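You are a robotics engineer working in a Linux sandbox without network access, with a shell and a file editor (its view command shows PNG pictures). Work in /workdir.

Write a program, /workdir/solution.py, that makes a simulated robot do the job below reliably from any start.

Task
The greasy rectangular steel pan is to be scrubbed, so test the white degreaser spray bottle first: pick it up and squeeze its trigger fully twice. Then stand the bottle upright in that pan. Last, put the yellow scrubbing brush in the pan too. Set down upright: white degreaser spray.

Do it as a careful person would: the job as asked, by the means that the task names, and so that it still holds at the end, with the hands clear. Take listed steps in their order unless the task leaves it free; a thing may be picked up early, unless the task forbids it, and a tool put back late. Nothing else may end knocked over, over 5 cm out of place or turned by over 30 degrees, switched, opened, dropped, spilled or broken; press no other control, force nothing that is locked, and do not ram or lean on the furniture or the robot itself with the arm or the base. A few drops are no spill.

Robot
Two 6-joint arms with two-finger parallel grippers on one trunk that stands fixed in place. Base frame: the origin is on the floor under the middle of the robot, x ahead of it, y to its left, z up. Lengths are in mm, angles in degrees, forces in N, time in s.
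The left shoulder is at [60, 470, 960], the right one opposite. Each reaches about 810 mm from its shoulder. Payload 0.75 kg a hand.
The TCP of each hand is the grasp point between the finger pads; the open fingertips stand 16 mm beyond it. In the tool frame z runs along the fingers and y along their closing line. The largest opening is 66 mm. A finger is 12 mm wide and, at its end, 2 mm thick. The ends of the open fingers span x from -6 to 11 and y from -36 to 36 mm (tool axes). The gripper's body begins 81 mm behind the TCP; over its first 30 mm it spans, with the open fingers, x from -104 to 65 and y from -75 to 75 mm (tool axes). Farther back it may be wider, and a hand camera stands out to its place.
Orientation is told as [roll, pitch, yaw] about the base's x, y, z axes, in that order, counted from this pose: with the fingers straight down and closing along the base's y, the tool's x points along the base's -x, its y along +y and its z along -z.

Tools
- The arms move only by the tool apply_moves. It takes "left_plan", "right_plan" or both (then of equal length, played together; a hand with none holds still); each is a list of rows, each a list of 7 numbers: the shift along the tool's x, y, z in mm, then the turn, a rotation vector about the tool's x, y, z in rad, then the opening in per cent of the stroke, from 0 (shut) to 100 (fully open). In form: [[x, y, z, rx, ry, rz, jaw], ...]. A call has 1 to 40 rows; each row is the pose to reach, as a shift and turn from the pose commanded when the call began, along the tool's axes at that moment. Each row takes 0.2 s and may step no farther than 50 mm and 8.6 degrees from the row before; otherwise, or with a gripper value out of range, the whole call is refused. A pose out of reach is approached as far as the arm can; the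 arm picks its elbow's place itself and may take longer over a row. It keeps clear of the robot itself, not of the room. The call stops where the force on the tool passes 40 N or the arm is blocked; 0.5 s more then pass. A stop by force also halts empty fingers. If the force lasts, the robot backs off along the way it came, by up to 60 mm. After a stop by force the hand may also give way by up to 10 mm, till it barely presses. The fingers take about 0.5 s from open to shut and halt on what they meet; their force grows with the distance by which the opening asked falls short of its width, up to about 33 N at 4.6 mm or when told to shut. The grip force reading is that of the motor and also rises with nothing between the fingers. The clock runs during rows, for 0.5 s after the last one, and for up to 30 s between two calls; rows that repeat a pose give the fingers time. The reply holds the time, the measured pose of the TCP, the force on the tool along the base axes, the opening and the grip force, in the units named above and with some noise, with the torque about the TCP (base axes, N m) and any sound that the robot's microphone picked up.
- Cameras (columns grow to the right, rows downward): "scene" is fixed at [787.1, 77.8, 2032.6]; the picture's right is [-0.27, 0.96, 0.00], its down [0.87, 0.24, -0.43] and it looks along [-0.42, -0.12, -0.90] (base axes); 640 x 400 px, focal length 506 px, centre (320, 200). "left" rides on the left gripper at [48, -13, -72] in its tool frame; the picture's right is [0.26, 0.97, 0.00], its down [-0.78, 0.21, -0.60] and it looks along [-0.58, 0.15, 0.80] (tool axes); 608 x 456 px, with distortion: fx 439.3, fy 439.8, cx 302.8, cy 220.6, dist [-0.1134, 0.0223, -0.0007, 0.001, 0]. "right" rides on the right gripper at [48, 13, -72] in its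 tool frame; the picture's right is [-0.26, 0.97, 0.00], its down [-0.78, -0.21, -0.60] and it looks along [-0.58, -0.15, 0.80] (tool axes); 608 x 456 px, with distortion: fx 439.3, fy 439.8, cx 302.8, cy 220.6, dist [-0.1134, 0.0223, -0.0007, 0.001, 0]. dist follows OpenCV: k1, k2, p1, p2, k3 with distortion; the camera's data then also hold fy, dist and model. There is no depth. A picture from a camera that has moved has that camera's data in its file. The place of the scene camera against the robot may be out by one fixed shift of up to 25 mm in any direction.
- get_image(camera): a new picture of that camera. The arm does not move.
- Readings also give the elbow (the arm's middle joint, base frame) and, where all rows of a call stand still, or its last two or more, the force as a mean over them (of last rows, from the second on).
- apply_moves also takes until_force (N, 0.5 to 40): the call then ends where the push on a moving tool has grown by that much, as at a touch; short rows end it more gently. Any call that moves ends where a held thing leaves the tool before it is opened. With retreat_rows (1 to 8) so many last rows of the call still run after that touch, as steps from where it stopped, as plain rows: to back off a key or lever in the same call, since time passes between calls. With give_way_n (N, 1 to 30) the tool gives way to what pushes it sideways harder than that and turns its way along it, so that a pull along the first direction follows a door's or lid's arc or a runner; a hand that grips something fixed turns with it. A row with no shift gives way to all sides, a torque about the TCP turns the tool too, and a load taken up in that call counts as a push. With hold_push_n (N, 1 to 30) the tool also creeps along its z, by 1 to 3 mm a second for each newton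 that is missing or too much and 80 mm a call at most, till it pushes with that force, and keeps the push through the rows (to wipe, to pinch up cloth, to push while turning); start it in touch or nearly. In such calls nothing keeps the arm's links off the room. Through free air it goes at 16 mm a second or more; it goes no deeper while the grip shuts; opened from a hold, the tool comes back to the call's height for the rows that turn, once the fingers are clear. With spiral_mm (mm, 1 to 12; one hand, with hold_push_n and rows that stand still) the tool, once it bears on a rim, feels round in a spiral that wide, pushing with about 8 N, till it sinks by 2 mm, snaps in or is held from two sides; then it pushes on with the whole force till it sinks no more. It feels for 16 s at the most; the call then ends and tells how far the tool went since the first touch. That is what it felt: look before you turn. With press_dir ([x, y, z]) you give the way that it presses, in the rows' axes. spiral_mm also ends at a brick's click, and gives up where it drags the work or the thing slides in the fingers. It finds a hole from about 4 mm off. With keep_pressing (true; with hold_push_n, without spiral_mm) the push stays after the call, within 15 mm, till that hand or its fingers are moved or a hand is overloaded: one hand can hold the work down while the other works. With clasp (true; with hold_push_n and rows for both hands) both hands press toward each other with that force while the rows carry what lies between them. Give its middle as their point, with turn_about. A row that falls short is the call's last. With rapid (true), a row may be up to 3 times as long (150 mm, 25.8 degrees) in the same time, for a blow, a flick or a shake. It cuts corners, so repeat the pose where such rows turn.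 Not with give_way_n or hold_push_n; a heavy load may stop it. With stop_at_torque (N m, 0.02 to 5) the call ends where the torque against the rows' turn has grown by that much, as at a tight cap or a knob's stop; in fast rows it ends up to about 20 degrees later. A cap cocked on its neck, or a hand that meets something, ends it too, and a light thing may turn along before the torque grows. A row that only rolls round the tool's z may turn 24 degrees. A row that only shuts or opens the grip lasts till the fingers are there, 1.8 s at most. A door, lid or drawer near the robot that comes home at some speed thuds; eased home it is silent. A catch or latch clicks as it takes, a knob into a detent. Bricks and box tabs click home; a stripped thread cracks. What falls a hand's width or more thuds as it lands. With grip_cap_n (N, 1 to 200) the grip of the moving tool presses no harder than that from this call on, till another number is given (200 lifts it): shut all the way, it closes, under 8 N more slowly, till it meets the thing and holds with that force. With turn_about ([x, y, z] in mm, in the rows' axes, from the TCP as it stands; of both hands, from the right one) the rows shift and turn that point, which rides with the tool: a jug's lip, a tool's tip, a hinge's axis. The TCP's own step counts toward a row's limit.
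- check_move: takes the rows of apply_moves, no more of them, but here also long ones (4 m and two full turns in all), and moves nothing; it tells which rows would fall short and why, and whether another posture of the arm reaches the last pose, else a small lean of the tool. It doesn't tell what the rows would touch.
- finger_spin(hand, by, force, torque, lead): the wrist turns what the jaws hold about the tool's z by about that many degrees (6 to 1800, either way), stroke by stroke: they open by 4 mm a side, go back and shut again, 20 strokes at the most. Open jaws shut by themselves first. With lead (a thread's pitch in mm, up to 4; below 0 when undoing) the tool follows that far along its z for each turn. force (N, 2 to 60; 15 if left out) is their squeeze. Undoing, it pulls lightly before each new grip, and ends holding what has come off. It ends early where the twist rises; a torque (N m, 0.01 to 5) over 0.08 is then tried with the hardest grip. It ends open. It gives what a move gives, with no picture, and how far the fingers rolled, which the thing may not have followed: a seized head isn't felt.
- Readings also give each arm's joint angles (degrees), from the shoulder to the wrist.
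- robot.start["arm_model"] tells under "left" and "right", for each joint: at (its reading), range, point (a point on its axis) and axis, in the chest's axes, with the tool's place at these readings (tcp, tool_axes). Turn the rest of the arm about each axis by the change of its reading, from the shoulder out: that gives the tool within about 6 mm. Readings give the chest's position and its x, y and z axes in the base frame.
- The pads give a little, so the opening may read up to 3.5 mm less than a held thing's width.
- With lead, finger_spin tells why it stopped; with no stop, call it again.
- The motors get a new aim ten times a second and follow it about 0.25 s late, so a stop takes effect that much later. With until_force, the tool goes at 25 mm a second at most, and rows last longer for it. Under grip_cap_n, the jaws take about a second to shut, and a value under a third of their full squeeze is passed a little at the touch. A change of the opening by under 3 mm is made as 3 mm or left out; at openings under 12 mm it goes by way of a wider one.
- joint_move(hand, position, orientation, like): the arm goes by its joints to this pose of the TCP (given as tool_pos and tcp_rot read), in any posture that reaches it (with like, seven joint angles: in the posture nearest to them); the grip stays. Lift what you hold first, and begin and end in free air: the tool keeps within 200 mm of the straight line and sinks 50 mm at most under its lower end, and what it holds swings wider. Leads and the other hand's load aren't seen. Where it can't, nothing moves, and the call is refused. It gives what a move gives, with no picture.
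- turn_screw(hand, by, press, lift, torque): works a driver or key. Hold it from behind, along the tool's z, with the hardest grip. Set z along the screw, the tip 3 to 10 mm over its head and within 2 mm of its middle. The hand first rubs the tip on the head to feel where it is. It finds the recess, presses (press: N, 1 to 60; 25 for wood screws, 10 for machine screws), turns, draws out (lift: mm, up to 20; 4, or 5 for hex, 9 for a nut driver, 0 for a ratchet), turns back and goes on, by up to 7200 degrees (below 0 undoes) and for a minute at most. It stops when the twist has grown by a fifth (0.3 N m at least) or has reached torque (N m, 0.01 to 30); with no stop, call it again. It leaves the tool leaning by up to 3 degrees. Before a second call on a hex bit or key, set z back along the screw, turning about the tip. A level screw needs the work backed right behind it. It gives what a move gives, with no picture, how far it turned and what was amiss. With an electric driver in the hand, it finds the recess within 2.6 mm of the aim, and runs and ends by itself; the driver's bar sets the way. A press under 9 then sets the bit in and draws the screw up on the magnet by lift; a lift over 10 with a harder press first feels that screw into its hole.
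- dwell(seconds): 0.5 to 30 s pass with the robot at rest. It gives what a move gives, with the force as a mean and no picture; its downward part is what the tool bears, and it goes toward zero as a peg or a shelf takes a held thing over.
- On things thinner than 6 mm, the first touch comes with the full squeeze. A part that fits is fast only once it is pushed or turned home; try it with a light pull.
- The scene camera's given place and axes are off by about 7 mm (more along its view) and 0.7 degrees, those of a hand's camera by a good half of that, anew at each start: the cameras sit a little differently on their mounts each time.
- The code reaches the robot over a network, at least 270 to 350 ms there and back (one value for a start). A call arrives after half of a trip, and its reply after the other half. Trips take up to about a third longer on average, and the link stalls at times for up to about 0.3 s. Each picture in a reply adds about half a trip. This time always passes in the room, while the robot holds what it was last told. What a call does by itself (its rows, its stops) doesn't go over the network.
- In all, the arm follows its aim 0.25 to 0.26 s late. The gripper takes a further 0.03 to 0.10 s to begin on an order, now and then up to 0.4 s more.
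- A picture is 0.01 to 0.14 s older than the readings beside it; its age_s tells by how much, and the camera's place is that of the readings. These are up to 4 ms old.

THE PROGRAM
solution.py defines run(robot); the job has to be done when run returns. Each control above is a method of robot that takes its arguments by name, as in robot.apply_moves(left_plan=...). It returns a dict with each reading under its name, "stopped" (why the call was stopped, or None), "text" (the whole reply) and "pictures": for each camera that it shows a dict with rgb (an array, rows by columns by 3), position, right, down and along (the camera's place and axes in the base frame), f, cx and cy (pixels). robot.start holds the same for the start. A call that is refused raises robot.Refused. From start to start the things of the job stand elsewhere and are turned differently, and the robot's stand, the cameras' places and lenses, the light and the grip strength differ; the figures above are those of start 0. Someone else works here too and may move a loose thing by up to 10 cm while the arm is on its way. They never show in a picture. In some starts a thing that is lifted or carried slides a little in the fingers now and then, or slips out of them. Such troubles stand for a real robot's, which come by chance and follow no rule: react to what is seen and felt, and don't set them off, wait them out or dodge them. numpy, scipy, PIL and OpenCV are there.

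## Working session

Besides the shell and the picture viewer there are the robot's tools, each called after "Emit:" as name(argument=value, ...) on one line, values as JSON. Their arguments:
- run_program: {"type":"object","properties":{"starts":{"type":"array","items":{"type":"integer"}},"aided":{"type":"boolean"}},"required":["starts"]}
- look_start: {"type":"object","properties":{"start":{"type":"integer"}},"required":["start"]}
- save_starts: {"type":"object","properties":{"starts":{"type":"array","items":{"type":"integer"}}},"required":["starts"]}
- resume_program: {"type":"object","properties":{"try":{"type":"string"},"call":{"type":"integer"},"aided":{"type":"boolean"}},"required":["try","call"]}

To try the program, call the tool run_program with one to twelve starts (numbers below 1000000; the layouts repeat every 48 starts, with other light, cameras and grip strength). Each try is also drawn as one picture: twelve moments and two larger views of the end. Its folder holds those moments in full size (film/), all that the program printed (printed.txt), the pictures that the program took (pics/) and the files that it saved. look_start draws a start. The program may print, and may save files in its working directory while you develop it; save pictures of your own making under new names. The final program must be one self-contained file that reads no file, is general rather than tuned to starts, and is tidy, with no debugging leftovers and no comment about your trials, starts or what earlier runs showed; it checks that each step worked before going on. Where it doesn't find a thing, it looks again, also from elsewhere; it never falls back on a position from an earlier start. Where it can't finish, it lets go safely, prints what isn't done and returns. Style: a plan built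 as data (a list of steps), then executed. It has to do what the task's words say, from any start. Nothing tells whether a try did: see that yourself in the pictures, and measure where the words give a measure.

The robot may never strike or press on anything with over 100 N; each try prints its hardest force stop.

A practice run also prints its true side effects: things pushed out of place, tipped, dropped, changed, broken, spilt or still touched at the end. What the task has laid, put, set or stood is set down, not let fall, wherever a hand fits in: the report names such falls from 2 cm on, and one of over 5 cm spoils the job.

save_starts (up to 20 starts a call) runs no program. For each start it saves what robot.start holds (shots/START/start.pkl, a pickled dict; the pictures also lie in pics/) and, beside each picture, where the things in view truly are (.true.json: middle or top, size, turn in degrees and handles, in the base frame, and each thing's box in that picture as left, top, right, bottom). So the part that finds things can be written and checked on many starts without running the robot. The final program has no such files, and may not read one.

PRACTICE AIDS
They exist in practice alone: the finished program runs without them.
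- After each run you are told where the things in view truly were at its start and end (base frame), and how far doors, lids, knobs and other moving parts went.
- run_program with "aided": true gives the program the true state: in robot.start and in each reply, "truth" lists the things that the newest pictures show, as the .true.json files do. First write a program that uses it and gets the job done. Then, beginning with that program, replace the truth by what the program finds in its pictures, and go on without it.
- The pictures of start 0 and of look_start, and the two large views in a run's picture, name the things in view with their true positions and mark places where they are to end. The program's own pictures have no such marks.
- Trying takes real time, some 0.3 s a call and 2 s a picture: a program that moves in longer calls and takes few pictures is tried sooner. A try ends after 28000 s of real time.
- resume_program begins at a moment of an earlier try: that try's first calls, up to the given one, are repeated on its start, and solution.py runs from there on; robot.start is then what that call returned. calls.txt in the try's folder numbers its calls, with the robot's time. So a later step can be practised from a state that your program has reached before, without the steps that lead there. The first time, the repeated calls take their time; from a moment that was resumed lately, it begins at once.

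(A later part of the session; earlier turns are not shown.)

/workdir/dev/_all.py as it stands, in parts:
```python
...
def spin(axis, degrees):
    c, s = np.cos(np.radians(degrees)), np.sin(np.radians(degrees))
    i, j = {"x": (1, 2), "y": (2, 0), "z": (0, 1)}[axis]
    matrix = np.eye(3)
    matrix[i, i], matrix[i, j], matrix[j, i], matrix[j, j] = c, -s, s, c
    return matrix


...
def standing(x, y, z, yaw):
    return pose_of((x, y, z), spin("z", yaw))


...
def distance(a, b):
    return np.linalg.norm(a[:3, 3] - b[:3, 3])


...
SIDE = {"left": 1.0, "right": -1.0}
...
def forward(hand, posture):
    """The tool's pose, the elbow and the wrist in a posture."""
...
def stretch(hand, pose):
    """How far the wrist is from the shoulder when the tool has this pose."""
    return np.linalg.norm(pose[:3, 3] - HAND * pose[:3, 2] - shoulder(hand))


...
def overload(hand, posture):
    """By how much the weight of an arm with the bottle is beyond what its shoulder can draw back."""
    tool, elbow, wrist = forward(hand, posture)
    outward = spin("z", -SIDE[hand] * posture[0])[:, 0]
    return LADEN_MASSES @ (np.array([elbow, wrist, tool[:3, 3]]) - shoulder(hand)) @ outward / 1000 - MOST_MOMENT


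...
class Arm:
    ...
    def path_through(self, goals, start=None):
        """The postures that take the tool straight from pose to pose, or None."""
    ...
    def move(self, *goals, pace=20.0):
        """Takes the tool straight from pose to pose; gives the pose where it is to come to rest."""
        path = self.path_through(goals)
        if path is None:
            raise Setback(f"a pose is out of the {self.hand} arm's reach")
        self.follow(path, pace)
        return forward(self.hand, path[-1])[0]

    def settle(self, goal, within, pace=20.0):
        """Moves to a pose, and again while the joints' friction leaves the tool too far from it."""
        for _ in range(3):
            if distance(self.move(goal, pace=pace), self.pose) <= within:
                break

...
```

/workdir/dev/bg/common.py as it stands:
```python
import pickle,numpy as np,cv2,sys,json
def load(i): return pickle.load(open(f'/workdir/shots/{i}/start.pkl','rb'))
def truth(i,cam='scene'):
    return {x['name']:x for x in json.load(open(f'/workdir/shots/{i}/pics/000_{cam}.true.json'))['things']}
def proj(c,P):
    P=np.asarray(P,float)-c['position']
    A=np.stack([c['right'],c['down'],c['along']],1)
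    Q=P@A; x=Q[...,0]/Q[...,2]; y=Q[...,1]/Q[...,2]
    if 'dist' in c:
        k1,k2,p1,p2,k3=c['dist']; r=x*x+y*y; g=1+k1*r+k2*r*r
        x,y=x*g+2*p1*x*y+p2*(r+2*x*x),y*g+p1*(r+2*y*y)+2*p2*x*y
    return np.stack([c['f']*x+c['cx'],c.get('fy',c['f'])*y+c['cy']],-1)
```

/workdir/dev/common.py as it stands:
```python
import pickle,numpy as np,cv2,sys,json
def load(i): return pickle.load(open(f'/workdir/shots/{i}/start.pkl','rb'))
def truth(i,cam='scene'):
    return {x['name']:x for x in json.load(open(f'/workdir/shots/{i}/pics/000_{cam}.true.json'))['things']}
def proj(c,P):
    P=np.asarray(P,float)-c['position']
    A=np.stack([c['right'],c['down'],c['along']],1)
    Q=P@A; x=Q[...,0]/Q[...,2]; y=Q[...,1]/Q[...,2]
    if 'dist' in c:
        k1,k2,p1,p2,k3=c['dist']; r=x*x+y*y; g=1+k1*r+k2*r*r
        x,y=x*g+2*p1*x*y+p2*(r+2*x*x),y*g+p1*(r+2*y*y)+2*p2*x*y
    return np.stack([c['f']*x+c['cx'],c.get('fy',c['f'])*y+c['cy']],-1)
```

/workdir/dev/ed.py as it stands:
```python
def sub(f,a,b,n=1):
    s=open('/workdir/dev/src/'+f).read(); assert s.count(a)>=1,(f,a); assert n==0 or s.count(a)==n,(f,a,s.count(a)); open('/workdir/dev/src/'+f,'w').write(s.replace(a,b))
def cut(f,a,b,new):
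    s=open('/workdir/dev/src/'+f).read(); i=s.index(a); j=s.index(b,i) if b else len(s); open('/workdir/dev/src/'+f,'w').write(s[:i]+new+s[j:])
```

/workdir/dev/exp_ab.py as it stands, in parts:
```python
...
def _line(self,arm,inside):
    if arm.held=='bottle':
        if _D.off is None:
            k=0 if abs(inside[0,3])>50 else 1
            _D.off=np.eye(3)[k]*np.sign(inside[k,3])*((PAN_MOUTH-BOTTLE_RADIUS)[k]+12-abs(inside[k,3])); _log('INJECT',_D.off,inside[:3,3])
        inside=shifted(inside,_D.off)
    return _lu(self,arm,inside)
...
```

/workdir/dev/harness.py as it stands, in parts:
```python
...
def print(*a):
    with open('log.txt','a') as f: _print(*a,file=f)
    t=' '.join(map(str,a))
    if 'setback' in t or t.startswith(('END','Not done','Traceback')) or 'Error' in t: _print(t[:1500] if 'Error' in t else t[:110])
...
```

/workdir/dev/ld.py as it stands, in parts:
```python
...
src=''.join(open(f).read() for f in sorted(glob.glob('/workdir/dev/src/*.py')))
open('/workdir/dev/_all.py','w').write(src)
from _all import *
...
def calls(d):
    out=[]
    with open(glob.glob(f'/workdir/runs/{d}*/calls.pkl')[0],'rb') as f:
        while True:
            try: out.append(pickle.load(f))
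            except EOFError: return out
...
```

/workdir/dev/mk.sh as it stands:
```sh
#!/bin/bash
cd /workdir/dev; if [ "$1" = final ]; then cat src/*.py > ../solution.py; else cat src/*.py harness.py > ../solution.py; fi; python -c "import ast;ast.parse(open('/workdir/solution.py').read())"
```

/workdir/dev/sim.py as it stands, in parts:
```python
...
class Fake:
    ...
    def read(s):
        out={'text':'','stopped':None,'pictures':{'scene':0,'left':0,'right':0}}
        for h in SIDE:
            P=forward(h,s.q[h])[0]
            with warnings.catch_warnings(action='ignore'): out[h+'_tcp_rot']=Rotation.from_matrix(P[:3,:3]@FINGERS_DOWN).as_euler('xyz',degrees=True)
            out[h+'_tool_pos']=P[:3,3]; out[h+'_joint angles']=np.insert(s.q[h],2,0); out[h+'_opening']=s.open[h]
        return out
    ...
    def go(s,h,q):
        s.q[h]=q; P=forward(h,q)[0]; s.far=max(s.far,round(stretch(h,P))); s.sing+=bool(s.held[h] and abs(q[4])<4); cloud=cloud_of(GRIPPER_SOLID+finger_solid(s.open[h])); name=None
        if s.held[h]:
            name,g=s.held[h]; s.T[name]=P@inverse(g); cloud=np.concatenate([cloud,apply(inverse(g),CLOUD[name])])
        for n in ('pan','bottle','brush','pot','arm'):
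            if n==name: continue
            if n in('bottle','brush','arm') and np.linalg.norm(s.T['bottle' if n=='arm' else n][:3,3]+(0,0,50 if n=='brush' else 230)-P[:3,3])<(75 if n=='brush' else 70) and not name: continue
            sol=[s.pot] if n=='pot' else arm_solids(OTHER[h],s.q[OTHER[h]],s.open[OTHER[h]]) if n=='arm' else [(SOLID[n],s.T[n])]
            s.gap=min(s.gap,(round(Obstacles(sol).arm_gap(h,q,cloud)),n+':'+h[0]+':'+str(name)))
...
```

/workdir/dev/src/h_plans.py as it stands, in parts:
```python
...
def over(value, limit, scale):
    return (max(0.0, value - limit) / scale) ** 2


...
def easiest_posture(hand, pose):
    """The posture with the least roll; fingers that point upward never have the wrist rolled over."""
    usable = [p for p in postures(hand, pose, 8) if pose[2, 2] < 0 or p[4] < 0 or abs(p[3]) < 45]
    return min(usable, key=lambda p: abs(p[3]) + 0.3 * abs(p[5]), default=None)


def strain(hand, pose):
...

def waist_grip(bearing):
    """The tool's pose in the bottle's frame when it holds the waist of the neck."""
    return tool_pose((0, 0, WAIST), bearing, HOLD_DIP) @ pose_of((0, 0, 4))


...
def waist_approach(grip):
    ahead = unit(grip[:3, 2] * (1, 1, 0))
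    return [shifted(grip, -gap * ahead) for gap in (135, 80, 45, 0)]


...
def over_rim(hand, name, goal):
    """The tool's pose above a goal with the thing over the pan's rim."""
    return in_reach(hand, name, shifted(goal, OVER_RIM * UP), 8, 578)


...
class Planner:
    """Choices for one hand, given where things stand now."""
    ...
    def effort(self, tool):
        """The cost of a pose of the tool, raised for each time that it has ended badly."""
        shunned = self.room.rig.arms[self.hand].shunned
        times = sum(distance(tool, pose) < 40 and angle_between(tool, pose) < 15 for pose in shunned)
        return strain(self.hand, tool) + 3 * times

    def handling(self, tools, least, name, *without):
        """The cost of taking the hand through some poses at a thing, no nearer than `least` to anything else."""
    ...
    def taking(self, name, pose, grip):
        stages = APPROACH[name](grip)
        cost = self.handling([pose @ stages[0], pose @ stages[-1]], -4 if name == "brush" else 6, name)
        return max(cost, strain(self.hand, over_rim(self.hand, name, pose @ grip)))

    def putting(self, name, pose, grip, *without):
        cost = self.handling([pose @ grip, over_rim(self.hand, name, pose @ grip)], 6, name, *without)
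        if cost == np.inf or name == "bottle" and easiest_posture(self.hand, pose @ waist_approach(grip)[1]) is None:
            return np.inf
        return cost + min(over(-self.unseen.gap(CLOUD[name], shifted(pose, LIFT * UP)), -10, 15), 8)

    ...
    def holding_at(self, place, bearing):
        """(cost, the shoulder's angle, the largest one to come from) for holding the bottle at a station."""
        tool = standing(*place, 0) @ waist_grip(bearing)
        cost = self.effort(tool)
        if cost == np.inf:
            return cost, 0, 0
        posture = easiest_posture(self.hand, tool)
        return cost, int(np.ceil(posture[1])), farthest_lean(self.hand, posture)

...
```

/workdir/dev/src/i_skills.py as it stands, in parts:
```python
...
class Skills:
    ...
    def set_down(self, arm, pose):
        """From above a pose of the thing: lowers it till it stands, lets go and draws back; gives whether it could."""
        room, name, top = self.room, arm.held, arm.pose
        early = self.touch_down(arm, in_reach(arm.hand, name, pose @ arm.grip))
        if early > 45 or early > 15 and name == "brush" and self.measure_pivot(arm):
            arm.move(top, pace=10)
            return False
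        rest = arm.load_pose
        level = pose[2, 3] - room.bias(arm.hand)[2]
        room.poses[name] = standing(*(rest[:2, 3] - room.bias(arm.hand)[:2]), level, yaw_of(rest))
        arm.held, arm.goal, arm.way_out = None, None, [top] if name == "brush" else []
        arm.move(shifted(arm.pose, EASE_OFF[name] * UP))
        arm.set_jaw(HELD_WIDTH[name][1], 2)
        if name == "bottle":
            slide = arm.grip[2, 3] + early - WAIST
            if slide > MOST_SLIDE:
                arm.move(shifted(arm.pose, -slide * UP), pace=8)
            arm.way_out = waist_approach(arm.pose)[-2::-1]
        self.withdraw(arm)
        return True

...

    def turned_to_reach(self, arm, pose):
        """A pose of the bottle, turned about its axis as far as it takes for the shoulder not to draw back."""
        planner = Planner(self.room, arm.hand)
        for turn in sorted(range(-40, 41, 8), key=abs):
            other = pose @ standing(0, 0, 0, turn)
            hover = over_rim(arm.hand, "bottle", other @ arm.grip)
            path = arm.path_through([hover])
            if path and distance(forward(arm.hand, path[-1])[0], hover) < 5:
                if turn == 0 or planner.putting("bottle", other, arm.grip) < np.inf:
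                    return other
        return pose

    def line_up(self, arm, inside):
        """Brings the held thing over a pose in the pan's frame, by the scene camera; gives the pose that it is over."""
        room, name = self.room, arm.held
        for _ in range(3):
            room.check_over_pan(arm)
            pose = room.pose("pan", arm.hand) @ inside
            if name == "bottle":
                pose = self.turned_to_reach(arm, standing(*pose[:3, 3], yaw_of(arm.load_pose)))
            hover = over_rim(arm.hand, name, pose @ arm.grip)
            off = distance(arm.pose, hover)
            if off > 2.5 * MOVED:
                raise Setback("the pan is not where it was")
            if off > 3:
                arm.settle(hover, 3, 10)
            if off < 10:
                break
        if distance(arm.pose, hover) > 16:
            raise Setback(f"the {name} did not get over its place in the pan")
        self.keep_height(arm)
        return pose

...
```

View /workdir/runs/045_start7037/film.png

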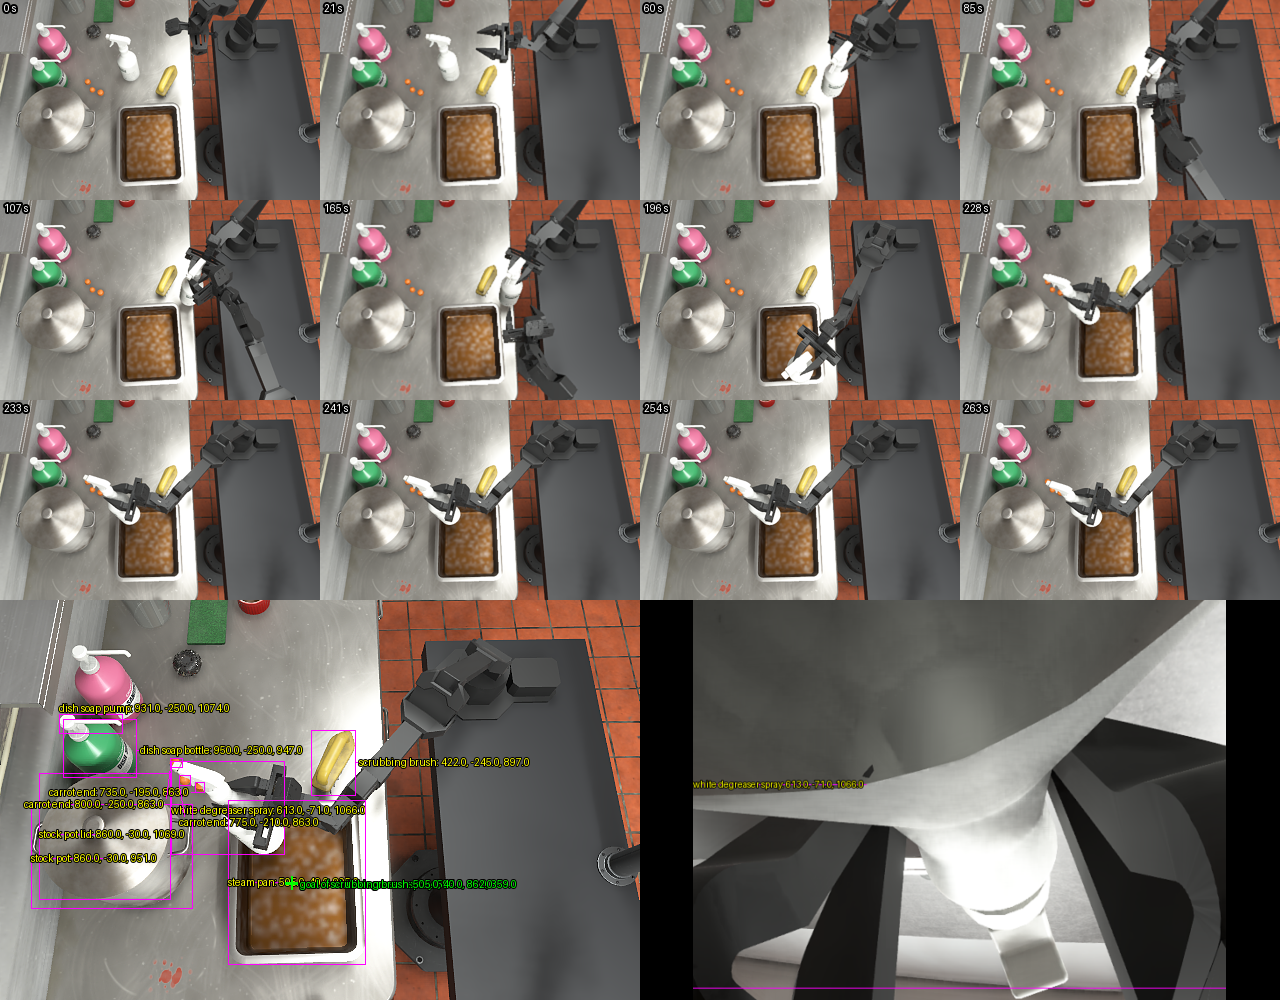

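```bash
cd /workdir/dev && cat x4.py; python x4.py 045_start7037 right 81 98; python x4.py 045_start7014 right 83 111
```

```text
from ld import *
import sys
np.set_printoptions(suppress=True,precision=1,linewidth=200)
d,h,a,b=sys.argv[1],sys.argv[2],int(sys.argv[3]),int(sys.argv[4])
for c in calls(d)[a-1:b]:
    if h+'_tool_pos' in c[3]:
        rows=c[2].get(h+'_plan',[])
        print(c[0],c[1][:5],len(rows),rows and np.array(rows[-1][:3]),c[3][h+'_tool_pos'],c[3][h+'_opening'],c[3][h+'_wrist_force'],np.delete(c[3][h+'_joint angles'],2))
83 apply 15 [-5.5 37.3 30.4] [453.9, 169.8, 1205.2] 32.2 [-5.2, -15.5, 2.1] [  62.    48.8   28.8  106.5  -14.4 -107.9]
85 apply 4 [1.5 5.6 0.1] [452.4, 173.4, 1204.6] 32.2 [-1.8, -16.2, 3.1] [  62.3   50.2   26.   112.1  -15.3 -113.9]
87 apply 10 [ 8.2  1.3 -1.8] [452.8, 177.1, 1186.7] 32.2 [2.2, 5.3, -6.6] [ 62.4  50.1  30.   95.8 -14.  -97.2]
88 apply 9 [22.  -2.6 -0.4] [455.4, 179.4, 1161.7] 32.2 [0.3, -3.1, -5.8] [ 62.4  50.   34.5  81.1 -14.4 -81.9]
89 apply 10 [21.3  0.4 -2. ] [455.6, 175.7, 1160.9] 32.2 [12.4, 14.6, -1.1] [ 62.3  49.1  37.9  64.9 -16.3 -64.8]
90 apply 6 [0.5 4.3 0.4] [454.2, 176.6, 1161.4] 32.2 [5.2, 7.0, -1.2] [ 62.3  48.7  37.8  69.6 -15.1 -70. ]
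92 apply 18 [-22.5   0.9   5.8] [451.7, 183.8, 1175.8] 32.2 [0.2, -3.3, -1.3] [  62.6   52.3   25.7  116.   -15.1 -118.2]
97 apply 34 [ -22.7 -376.4 -156.4] [628.0, -78.5, 1152.9] 32.2 [-7.8, -8.3, -6.2] [ 49.2  52.7  29.7  88.1 -61.1 -93.6]
85 apply 11 [  7.6 -24.4  45.8] [593.0, 29.5, 1206.7] 31.2 [-14.9, -11.8, -4.5] [ 47.9  40.9  44.1  74.8 -18.2 -75.1]
88 apply 8 [ 8.3 -3.5 -5.9] [594.4, 29.9, 1182.7] 31.2 [16.0, 15.1, -4.9] [ 47.8  40.9  48.4  64.5 -19.4 -63.9]
89 apply 8 [21.1  1.1 -5.1] [593.0, 29.2, 1166.0] 31.2 [18.0, 15.7, -2.3] [ 47.9  40.8  52.6  53.1 -22.3 -52.2]
90 apply 7 [42.2 -0.1 -2.9] [587.3, 29.2, 1164.8] 31.2 [15.1, 16.2, 9.1] [ 48.2  40.1  55.1  46.5 -24.7 -46.3]
91 apply 6 [-0.1 -3.   5.6] [592.5, 27.7, 1165.4] 31.2 [-20.1, -15.8, 2.7] [ 47.7  40.2  53.4  52.9 -21.8 -51.6]
93 apply 11 [-40.1   6.    7.6] [600.3, 32.7, 1177.0] 31.2 [-18.8, -17.0, -2.2] [ 47.7  42.6  44.7  77.8 -18.2 -76.9]
95 apply 14 [-35.1  -9.8 -41.3] [566.7, 0.6, 1205.5] 31.2 [-18.5, -30.7, -14.2] [ 55.5  43.5  39.1  84.6 -49.2 -89.6]
97 apply 5 [-1.5 -1.   8. ] [572.5, 1.4, 1206.7] 31.2 [2.4, 2.1, -1.1] [ 54.9  45.   36.3  85.6 -48.4 -91.3]
101 apply 7 [-44.   22.3 -28. ] [542.6, 30.5, 1206.9] 31.2 [3.2, 4.6, -0.7] [ 58.5  45.1  36.1  85.6 -49.  -91.4]
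105 apply 10 [-91.1  21.6 -54.8] [479.2, 54.9, 1248.5] 31.2 [1.1, 0.2, -15.9] [  65.6   45.7   26.8   91.   -55.5 -103.5]
106 apply 36 [  76.8 -404.   120.2] [487.1, 51.0, 1236.8] 31.2 [2.0, 5.8, -2.2] [  64.9   45.5   28.8   90.7  -55.9 -101.6]
110 apply 12 [  3.9 -84.9  57.3] [562.1, -12.5, 1207.6] 31.2 [-4.3, -8.0, -4.8] [ 56.5  45.5  34.8  86.3 -56.3 -93.6]
```

```bash
cd /workdir/dev && cat > t_lean.py <<'EOF'
from ld import *
import re
np.set_printoptions(suppress=True,precision=1,linewidth=200)
rows=[]
for f in sorted(glob.glob('/workdir/runs/04[0-4]*/log.txt')):
    d=f.split('/')[-2]; C=calls(d)
    for h in SIDE:
        best=None; Fm=0
        for c in C:
            if c[4][h][0]=='bottle' and h+'_joint angles' in c[3]:
                q=np.delete(c[3][h+'_joint angles'],2); Fm=max(Fm,np.linalg.norm(c[3][h+'_wrist_force']))
                o=overload(h,q)
                if best is None or o>best[0]: best=(o,q[1],c[0],stretch(h,forward(h,q)[0]))
        if best: rows.append((*best,Fm,d,h[0]))
for r in sorted(rows)[::-1][:25]: print('%.2f lean %.0f call %d span %.0f Fmax %.0f %s %s'%r)
print(np.percentile([r[0] for r in rows],[10,25,50,75,90]),np.percentile([r[1] for r in rows],[10,25,50,75,90]))
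for q in ([62,48.8,28.8,106.5,-14.4,-107.9],[47.9,40.9,44.1,74.8,-18.2,-75.1],[55.5,43.5,39.1,84.6,-49.2,-89.6]): print(overload('right',np.array(q)))
EOF
python t_lean.py; grep -h "stopped" /workdir/runs/04[0-4]*/log.txt | cut -c1-150
```

```text
0.41 lean 59 call 122 span 605 Fmax 26 040_start2028 r
0.35 lean 49 call 90 span 587 Fmax 39 041_start2028 r
0.33 lean 45 call 127 span 567 Fmax 23 043_start6027 r
0.33 lean 46 call 121 span 555 Fmax 27 041_start2052 r
0.33 lean 44 call 89 span 575 Fmax 25 043_start6036 r
0.30 lean 45 call 99 span 543 Fmax 35 043_start6018 r
0.29 lean 43 call 93 span 540 Fmax 30 042_start4079 r
0.29 lean 44 call 118 span 538 Fmax 36 040_start2035 r
0.29 lean 43 call 100 span 538 Fmax 28 042_start4059 r
0.29 lean 42 call 102 span 544 Fmax 28 043_start6043 r
0.29 lean 43 call 96 span 536 Fmax 39 043_start5052 r
0.28 lean 43 call 100 span 534 Fmax 29 042_start5052 r
0.28 lean 41 call 95 span 537 Fmax 25 041_start4059 r
0.28 lean 41 call 175 span 537 Fmax 35 040_start2029 r
0.28 lean 44 call 100 span 537 Fmax 28 041_start4057 r
0.27 lean 42 call 155 span 543 Fmax 29 043_start6013 r
0.27 lean 42 call 89 span 537 Fmax 26 041_start4061 r
0.27 lean 40 call 120 span 531 Fmax 28 040_start3059 r
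0.27 lean 42 call 94 span 534 Fmax 27 044_start7037 r
0.27 lean 41 call 121 span 528 Fmax 35 040_start3041 r
0.27 lean 43 call 124 span 532 Fmax 27 044_start7033 r
0.26 lean 42 call 130 span 533 Fmax 27 042_start5066 r
0.25 lean 42 call 91 span 541 Fmax 31 044_start6043 r
0.24 lean 41 call 94 span 528 Fmax 28 043_start6040 r
0.24 lean 40 call 93 span 524 Fmax 27 042_start4071 r
[0.1 0.2 0.2 0.3 0.3] [25.8 32.5 37.4 42.1 43.6]
0.3499267391297811
0.29202188990747824
0.25333533374012207
   [109 t234] TEXT apply_moves ['stopped in row 8 (right hand): the force on the tool passed its limit at 40 N (the readings are from after the stop);
  setback: a move was stopped: stopped in row 8 (right hand): the force on the tool passed its limit at 40 N (the readings are from after the stop); t
   [135 t238] TEXT apply_moves ['stopped in row 4 (right hand): the force on the tool passed its limit at 40 N (the readings are from after the stop);
  setback: a move was stopped: stopped in row 4 (right hand): the force on the tool passed its limit at 40 N (the readings are from after the stop); t
   [77 t158] TEXT apply_moves ['stopped in row 6 (right hand): the force on the tool passed its limit at 40 N (the readings are from after the stop); 
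  setback: a move was stopped: stopped in row 6 (right hand): the force on the tool passed its limit at 40 N (the readings are from after the stop); t
   [178 t381] TEXT apply_moves ['stopped in row 33 (left hand): the force on the tool passed its limit at 40 N (the readings are from after the stop);
  setback: a move was stopped: stopped in row 33 (left hand): the force on the tool passed its limit at 40 N (the readings are from after the stop); t
```

```bash
cd /workdir && for f in $(grep -l "stopped" runs/04[0-4]*/log.txt); do echo == $f; grep -v "bottle sc\|brush sc\|brushlook\|heard: click\|survey" $f | cut -c1-170 | grep -B4 -A6 "TEXT.*stopped" | grep -v "setback: a move"; tail -2 $f | cut -c1-100; done
```

```text
== runs/040_start2052/log.txt
   [99 t215] PULL 22 [0.5, 0.48, 0.43, 0.51, 0.55, 0.57]
stand the bottle upright in the pan
   [107 t234] carried to [437.5   5.2 996.3] yaw -159 err 2.5 open 31.9 q [ 33.  38.  47. -84. -76.  95.]
   [108 t234] over pan sc 0.94 seen 0.58 bias [-17.7 -22.9   0. ] believed [-90.2 -76.9 141.3] true [434.2   9.9 985. ] yaw -163 tilt 3 inpan [-86.2 -66.4 130. ]
   [109 t234] TEXT apply_moves ['stopped in row 8 (right hand): the force on the tool passed its limit at 40 N (the readings are from after the stop); the commanded pose 
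stand the bottle upright in the pan
  setback: there is no free place on the counter for the bottle
stand the bottle upright in the pan
  setback: there is no free place on the counter for the bottle
stand the bottle upright in the pan
--
  setback: there is no free place on the counter for the bottle
  setback: there is no free place on the counter for the bottle
  setback: there is no free place on the counter for the bottle
  setback: there is no free place on the counter for the bottle
   [135 t238] TEXT apply_moves ['stopped in row 4 (right hand): the force on the tool passed its limit at 40 N (the readings are from after the stop); the commanded pose 
Not done: stand the bottle upright in the pan; pick up the brush; put the brush in the pan; take the hands clear and look the work over
END calls 135 pics 67 t 279.8 cpu 61
Not done: stand the bottle upright in the pan; pick up the brush; put the brush in the pan; take the
END calls 135 pics 67 t 279.8 cpu 61
== runs/041_start2028/log.txt
   [67 t139] PULL 22 0.6728091195561607
stand the bottle upright in the pan
   [75 t158] carried to [528.4  80.4 997.6] yaw 141 err 2.1 open 30.6 q [49. 38. 49. -1. -6.  5.]
   [76 t158] over pan sc 0.70 seen 0.59 bias [-2.5 24.9  3.1] believed [ 63.3 -55.8 139.5] true [514.8  81.6 998. ] yaw 137 tilt 1 inpan [-61.   56.9 143. ]
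   [77 t158] TEXT apply_moves ['stopped in row 6 (right hand): the force on the tool passed its limit at 40 N (the readings are from after the stop); the commanded pose i
stand the bottle upright in the pan
   [83 t178] carried to [519.3  89.2 999.9] yaw 161 err 2.0 open 30.6 q [ 44.  43.  38. -86. -26.  94.]
   [84 t178] over pan sc 0.51 seen 0.74 bias [-2.5 24.9  3.1] believed [ 58.9 -44.  141.7] true [504.   90.6 992. ] yaw 158 tilt 1 inpan [-55.3  44.1 137. ]
   [86 t181] over pan sc 0.48 seen 0.75 bias [-2.5 24.9  3.1] believed [ 68.1 -38.3 139.1] true [511.  100.6 989. ] yaw 158 tilt 2 inpan [-65.9  38.2 134. ]
   [99 t204] touch 3.4 xy [ 0.6 -0.6] open 29.9 true [509.1  99.7 859. ] yaw 159 tilt 0 inpan [-63.8  38.2   4. ]
The job is done.
END calls 158 pics 54 t 315.4 cpu 40
== runs/043_start6045/log.txt
   [172 t368] touch 115.9 xy [-2.  -1.1] open 30.0 true [576.9 100.1 953. ] yaw -51 tilt 3 inpan [106.9 -42.9  98. ]
  setback: the bottle met something on its way down
stand the bottle upright in the pan
   [176 t371] route left 3 legs
   [178 t381] TEXT apply_moves ['stopped in row 33 (left hand): the force on the tool passed its limit at 40 N (the readings are from after the stop); the commanded pose 
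stand the bottle upright in the pan
   [184 t396] carried to [656.4 596.2 922.9] yaw -12 err 7.7 open 29.3 q [-30.  46.  50. -78. -83.  86.]
   [189 t405] touch 33.2 xy [0.6 0.9] open 29.3 true [660.7 578.5 862. ] yaw -13 tilt 4
pick up the bottle
   [194 t417] pick left bottle bearing 10 dip -8
Not done: pick up the bottle; stand the bottle upright in the pan; pick up the brush; put the brush 
END calls 218 pics 79 t 460.5 cpu 102
```

```bash
cd /workdir/dev && cat > t_lean2.py <<'EOF'
from ld import *
np.set_printoptions(suppress=True,precision=1,linewidth=200)
rows=[]
for f in sorted(glob.glob('/workdir/runs/04[0-5]*/log.txt')):
    d=f.split('/')[-2]; C=calls(d)
    for h in SIDE:
        prev=None
        for c in C:
            if h+'_joint angles' not in c[3]: continue
            q=np.delete(c[3][h+'_joint angles'],2)
            if c[4][h][0]=='bottle' and h+'_plan' in c[2] and prev is not None:
                F=np.array(c[3][h+'_wrist_force']); P=forward(h,q)[0]; out=spin('z',-SIDE[h]*q[0])[:,0]
                rows.append((overload(h,q),stretch(h,P),np.linalg.norm(F),F@out,F[2],q[1]-prev[1],q[2]-prev[2],q[4],bool(c[3].get('stopped')),int(d[:3]),int(d.split('start')[1]),c[0]))
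            prev=q
R=np.array(rows,float); pickle.dump(R,open('lean.pkl','wb'))
for k,edges in ((0,[-1,0,.1,.15,.2,.24,.27,.3,.5]),(1,[0,440,470,490,505,520,535,550,610])):
    for a,b in zip(edges,edges[1:]):
        m=(R[:,k]>=a)&(R[:,k]<b); print(k,a,b,m.sum(),np.percentile(R[m,2],[50,90,98,100]),int(R[m,8].sum()))
np.set_printoptions(precision=2)
print(R[np.argsort(-R[:,2])[:16]]); print(R[R[:,8]>0])
EOF
python t_lean2.py
```

```text
0 -1 0 460 [17.  20.8 24.  33.7] 0
0 0 0.1 229 [ 6.3 23.7 26.7 29. ] 0
0 0.1 0.15 144 [13.6 26.5 30.2 37.3] 0
0 0.15 0.2 246 [ 4.9 26.9 32.2 39.2] 2
0 0.2 0.24 178 [ 5.3 26.  32.  36.5] 2
0 0.24 0.27 146 [ 5.  27.3 34.7 38.6] 3
0 0.27 0.3 138 [ 5.7 22.8 31.6 38.7] 3
0 0.3 0.5 77 [ 9.8 22.1 25.6 27.1] 0
1 0 440 331 [16.6 20.3 21.9 22.9] 0
1 440 470 119 [14.6 19.8 24.7 26.2] 0
1 470 490 92 [ 9.4 22.1 25.3 26.4] 0
1 490 505 127 [ 4.6 22.8 26.3 28.5] 0
1 505 520 148 [ 5.  23.2 25.9 27.8] 0
1 520 535 222 [ 4.8 23.4 26.7 30.1] 0
1 535 550 246 [ 4.5 25.1 28.8 31.2] 0
1 550 610 333 [16.6 29.  36.1 39.2] 10
[[   0.17  584.15   39.23  -35.88  -15.8     4.2    -9.    -71.      0.     43.   6045.    165.  ]
 [   0.27  571.33   38.68  -35.26  -15.9    53.5   -69.     -5.2     0.     43.   5052.     82.  ]
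 [   0.26  574.42   38.59  -34.86  -15.4    13.7   -27.5    -5.3     0.     41.   2028.     73.  ]
 [   0.25  588.16   38.55  -35.78  -14.2     0.9    -5.6   -49.2     0.     45.   7014.     95.  ]
 [   0.13  575.76   37.35  -34.    -15.4    10.1   -18.3   -76.2     0.     40.   2052.    105.  ]
 [   0.21  582.72   36.49  -33.55  -14.3     4.6    -8.8   -56.5     0.     45.   7019.     89.  ]
 [   0.21  592.33   36.35  -33.86  -13.2     0.5     1.7   -73.5     1.     40.   2052.    135.  ]
 [   0.28  572.37   35.93  -32.93  -14.1    21.3   -33.4    -7.3     0.     40.   2035.    102.  ]
 [   0.12  575.09   35.45  -32.29  -14.5     3.2    -6.4   -77.7     0.     42.   5059.    118.  ]
 [   0.25  565.66   34.91  -31.54  -14.7     3.     -5.8    -6.6     0.     40.   3041.    109.  ]
 [   0.27  571.15   34.67  -30.93  -15.1     4.5    -8.     -1.9     0.     40.   2029.    165.  ]
 [   0.26  565.85   34.56  -31.56  -13.1    53.1   -76.9    -9.5     0.     43.   6018.     80.  ]
 [   0.18  578.33   33.76   33.4     4.9     0.      4.3   -72.6     0.     43.   6045.    169.  ]
 [   0.18  568.09   33.76  -30.58  -14.3     3.1    -5.7   -51.8     0.     44.   7023.     83.  ]
 [  -0.02  591.88   33.72  -27.15  -19.9    -0.2    -2.6   -94.6     0.     43.   6032.     29.  ]
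 [   0.19  584.84   33.4   -32.63   -7.1     2.2    -5.7   -71.8     0.     43.   6045.    173.  ]]
[[   0.2   594.16    8.59    8.58   -0.4     7.7   -13.2   -73.5     1.     40.   2052.    109.  ]
 [   0.21  592.33   36.35  -33.86  -13.2     0.5     1.7   -73.5     1.     40.   2052.    135.  ]
 [   0.3   580.65    4.89    4.67   -1.3     2.8    -4.8    -3.2     1.     41.   2028.     77.  ]
 [   0.18  579.43    9.69   -8.35   -4.9     2.1    12.9   -80.7     1.     43.   6045.    178.  ]
 [   0.27  591.54    3.37    3.1    -1.1     1.5    -2.8   -48.4     1.     45.   7014.     97.  ]
 [   0.26  591.77    5.65    5.59   -0.7     0.1    -0.2   -49.      1.     45.   7014.    101.  ]
 [   0.23  598.85    6.52    6.1    -2.2    -0.2     2.    -55.9     1.     45.   7014.    106.  ]
 [   0.25  593.2    10.27   -9.04   -4.8     0.      6.    -56.3     1.     45.   7014.    110.  ]
 [   0.29  598.11   12.97  -11.38   -6.2     0.4     4.    -61.1     1.     45.   7037.     97.  ]
 [   0.3   592.55    1.94    0.9    -1.6    -0.1     1.2   -61.5     1.     45.   7037.    121.  ]]
```

```bash
cd /workdir/dev && python - <<'EOF'
s=open('sim.py').read()
s=s.replace("s.far=max(s.far,round(stretch(h,P)));","s.far=max(s.far,round(stretch(h,P))*bool(s.held[h] and s.held[h][0]=='bottle'));")
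open('sim.py','w').write(s)
EOF
(python sim.py "range(0,48,2)" > s0.txt &  python sim.py "range(1,48,2)" > s1.txt; wait); sort -n s0.txt s1.txt > base.txt; python - <<'EOF'
from ed import *
sub('h_plans.py','''def waist_grip(bearing):''','''def laden_strain(hand, pose):
    """With the bottle, the friction in a nearly straight arm reads as a force near the robot's limit."""
    return over(stretch(hand, pose), 548, 12)


def waist_grip(bearing):''')
sub('h_plans.py','''        return max(cost, strain(self.hand, over_rim(self.hand, name, pose @ grip)))
''','''        above = over_rim(self.hand, name, pose @ grip)
        return max(cost, strain(self.hand, above)) + (name == "bottle") * laden_strain(self.hand, above)
''')
sub('h_plans.py','''        cost = self.handling([pose @ grip, over_rim(self.hand, name, pose @ grip)], 6, name, *without)
        if cost == np.inf or name == "bottle" and easiest_posture(self.hand, pose @ waist_approach(grip)[1]) is None:
            return np.inf
''','''        above = over_rim(self.hand, name, pose @ grip)
        cost = self.handling([pose @ grip, above], 6, name, *without)
        if cost == np.inf or name == "bottle" and easiest_posture(self.hand, pose @ waist_approach(grip)[1]) is None:
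            return np.inf
        cost += (name == "bottle") * laden_strain(self.hand, above)
''')
sub('h_plans.py','''        cost = self.effort(tool)
        if cost == np.inf:
            return cost, 0, 0''','''        cost = self.effort(tool) + laden_strain(self.hand, tool)
        if cost == np.inf:
            return cost, 0, 0''')
sub('i_skills.py','''            arm.move(top, pace=10)
            return False''','''            arm.settle(top, 8, 10)
            return False''')
cut('i_skills.py','    def turned_to_reach','    def line_up','''    def turned_to_reach(self, arm, pose):
        """A pose of the bottle, turned about its axis where that spares the shoulder from drawing back."""
        planner = Planner(self.room, arm.hand)

        def cost(turn):
            other = pose @ standing(0, 0, 0, turn)
            hover = over_rim(arm.hand, "bottle", other @ arm.grip)
            path = arm.path_through([hover])
            miss = distance(forward(arm.hand, path[-1])[0], hover) if path else np.inf
            return over(miss, 3, 4) + abs(turn) / 8 + min(planner.putting("bottle", other, arm.grip), 50)

        return pose @ standing(0, 0, 0, min(sorted(range(-40, 41, 8), key=abs), key=cost))

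''')
EOF
(python sim.py "range(0,48,2)" > s0.txt &  python sim.py "range(1,48,2)" > s1.txt; wait); sort -n s0.txt s1.txt > new.txt; paste -d'\n' <(sed 's/(.*)//' base.txt) <(sed 's/(.*)//' new.txt) | paste - - | cut -c1-170
```

```text
Still running in the background as job /tmp/bash_jobs.1000/c1e5267edffe (pid 13131).Traceback (most recent call last):
  File "/workdir/dev/sim.py", line 4, in <module>
    np.set_printoptions(suppress=True,precision=0,linewidth=200)
    ^^
NameError: name 'np' is not defined
```

```bash
cd /workdir/dev && sed -i "s|^open('/workdir/dev/_all.py','w').write(src)|open(f'/workdir/dev/_all.{os.getpid()}','w').write(src); os.replace(f'/workdir/dev/_all.{os.getpid()}','/workdir/dev/_all.py')|" ld.py && head -4 ld.py; wc -l base.txt s0.txt s1.txt
```

```text
import glob,pickle,os
src=''.join(open(f).read() for f in sorted(glob.glob('/workdir/dev/src/*.py')))
open(f'/workdir/dev/_all.{os.getpid()}','w').write(src); os.replace(f'/workdir/dev/_all.{os.getpid()}','/workdir/dev/_all.py')
from _all import *
  24 base.txt
   6 s0.txt
   5 s1.txt
  35 total
```

```bash
cd /workdir/dev && python - <<'EOF'
import re
B={l.split()[0]:re.sub(r'\(.*\) ','',l.strip()) for l in open('base.txt')}
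for l in open('new.txt'):
    k=l.split()[0]; print('%-52s'%re.sub(r'\(.*\) ','',l.strip())[:100],B.get(k,''))
EOF
```

```text
0 OK  17s 559 sing 0 rbo rbr |                       0 OK  16s 570 sing 0 rbo rbr |
1 OK  18s 496 sing 0 rbo rbr lbr |                   
2 OK  23s 493 sing 0 lbo rbr lbr |                   2 OK  21s 493 sing 0 lbo rbr lbr |
3 OK  15s 545 sing 0 rbo rbr |                       
4 OK  17s 534 sing 0 rbo rbr |                       4 OK  16s 567 sing 0 rbo rbr |
5 OK  36s 534 sing 0 rbo lbo rbr lbr |               
6 OK  13s 537 sing 0 rbo rbr |                       6 OK  12s 537 sing 0 rbo rbr |
7 OK  19s 569 sing 0 rbo lbr |                       
8 OK  17s 537 sing 0 rbo rbr lbr |                   8 OK  16s 537 sing 0 rbo rbr lbr |
9 OK  21s 547 sing 0 rbo lbr |                       
10 OK  27s 574 sing 0 rbo rbr lbr |                  10 OK  21s 574 sing 0 rbo rbr lbr |
11 OK  17s 546 sing 0 rbo rbr lbr |                  
12 OK  33s 578 sing 0 rbo rbo rbr |                  12 OK  33s 577 sing 9 rbo rbo rbr |
13 OK  16s 544 sing 0 rbo rbr |                      
14 OK  16s 550 sing 0 rbo rbr |                      14 OK  15s 562 sing 0 rbo rbr |
15 OK  18s 553 sing 0 rbo rbr lbr |                  
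16 OK  21s 548 sing 0 rbo rbr |                      16 OK  20s 570 sing 0 rbo rbr |
17 OK  27s 557 sing 0 rbo rbo rbr |                  
18 OK  22s 490 sing 0 rbo rbr lbr |                  18 OK  22s 490 sing 0 rbo rbr lbr |
19 OK  22s 548 sing 0 rbo rbr lbr |                  
20 OK  14s 553 sing 0 rbo rbr |                      20 OK  14s 563 sing 0 rbo rbr |
21 OK  27s 530 sing 0 rbo rbo rbr lbr |              
22 OK  14s 489 sing 0 rbo rbr |                      22 OK  15s 489 sing 0 rbo rbr |
23 OK  17s 492 sing 0 rbo rbr lbr |                  
24 OK  15s 555 sing 0 rbo lbr |                      24 OK  16s 555 sing 0 rbo lbr |
25 OK  15s 557 sing 0 rbo rbr |                      
26 OK  14s 548 sing 0 rbo rbr |                      26 OK  15s 571 sing 0 rbo rbr |
27 OK  21s 573 sing 0 rbo rbr |                      
28 OK  28s 548 sing 0 rbo rbo rbr lbr |              28 OK  18s 576 sing 0 rbo rbr lbr |
29 OK  11s 563 sing 0 rbo rbr |                      
30 OK  29s 564 sing 0 rbo rbr |                      30 OK  27s 574 sing 0 rbo rbr |
31 OK  14s 554 sing 0 rbo rbr |                      
32 OK  33s 543 sing 0 rbo rbo lbo rbr lbr |          32 OK  37s 543 sing 0 rbo rbo lbo rbr lbr |
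33 OK  20s 540 sing 0 rbo rbr lbr |                  
34 OK  22s 540 sing 0 rbo rbr lbr |                  34 OK  24s 540 sing 0 rbo rbr lbr |
35 OK  18s 557 sing 0 rbo rbo rbr |                  
36 OK  23s 555 sing 0 rbo rbo rbr lbr |              36 OK  25s 555 sing 0 rbo rbo rbr lbr |
37 OK  18s 488 sing 0 rbo rbr lbr |                  
38 OK  22s 540 sing 0 rbo rbr lbr |                  38 OK  23s 540 sing 0 rbo rbr lbr |
39 OK  13s 549 sing 0 rbo rbr |                      
40 OK  16s 544 sing 0 rbo rbr |                      40 OK  16s 567 sing 0 rbo rbr |
41 OK  13s 513 sing 0 lbo lbr |                      
42 OK  15s 506 sing 0 rbo rbr |                      42 OK  16s 506 sing 0 rbo rbr |
43 OK  25s 550 sing 0 rbo rbr |                      
44 OK  26s 541 sing 0 rbo rbo rbr lbr |              44 OK  24s 571 sing 0 rbo rbr lbr |
45 OK  17s 579 sing 0 rbo rbr lbr |                  
46 OK  16s 547 sing 0 rbo rbr |                      46 OK  16s 547 sing 0 rbo rbr |
47 OK  14s 551 sing 0 rbo rbr |                      
```

```bash
cd /workdir/dev && sed '/^_kh=/,$d; s/\[k\]+12-abs/[k]+9-abs/' exp_ab.py > exp_a.py && ./mk.sh && cat exp_a.py >> ../solution.py && tail -12 ../solution.py
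```

```text
AIDED_PEEK=True

# ---- fault injection: aim past the rim; let the brush go once after the lift
_lu=Skills.line_up; _D.off=None; _D.kh=0
def _line(self,arm,inside):
    if arm.held=='bottle':
        if _D.off is None:
            k=0 if abs(inside[0,3])>50 else 1
            _D.off=np.eye(3)[k]*np.sign(inside[k,3])*((PAN_MOUTH-BOTTLE_RADIUS)[k]+9-abs(inside[k,3])); _log('INJECT',_D.off,inside[:3,3])
        inside=shifted(inside,_D.off)
    return _lu(self,arm,inside)
Skills.line_up=_line
```

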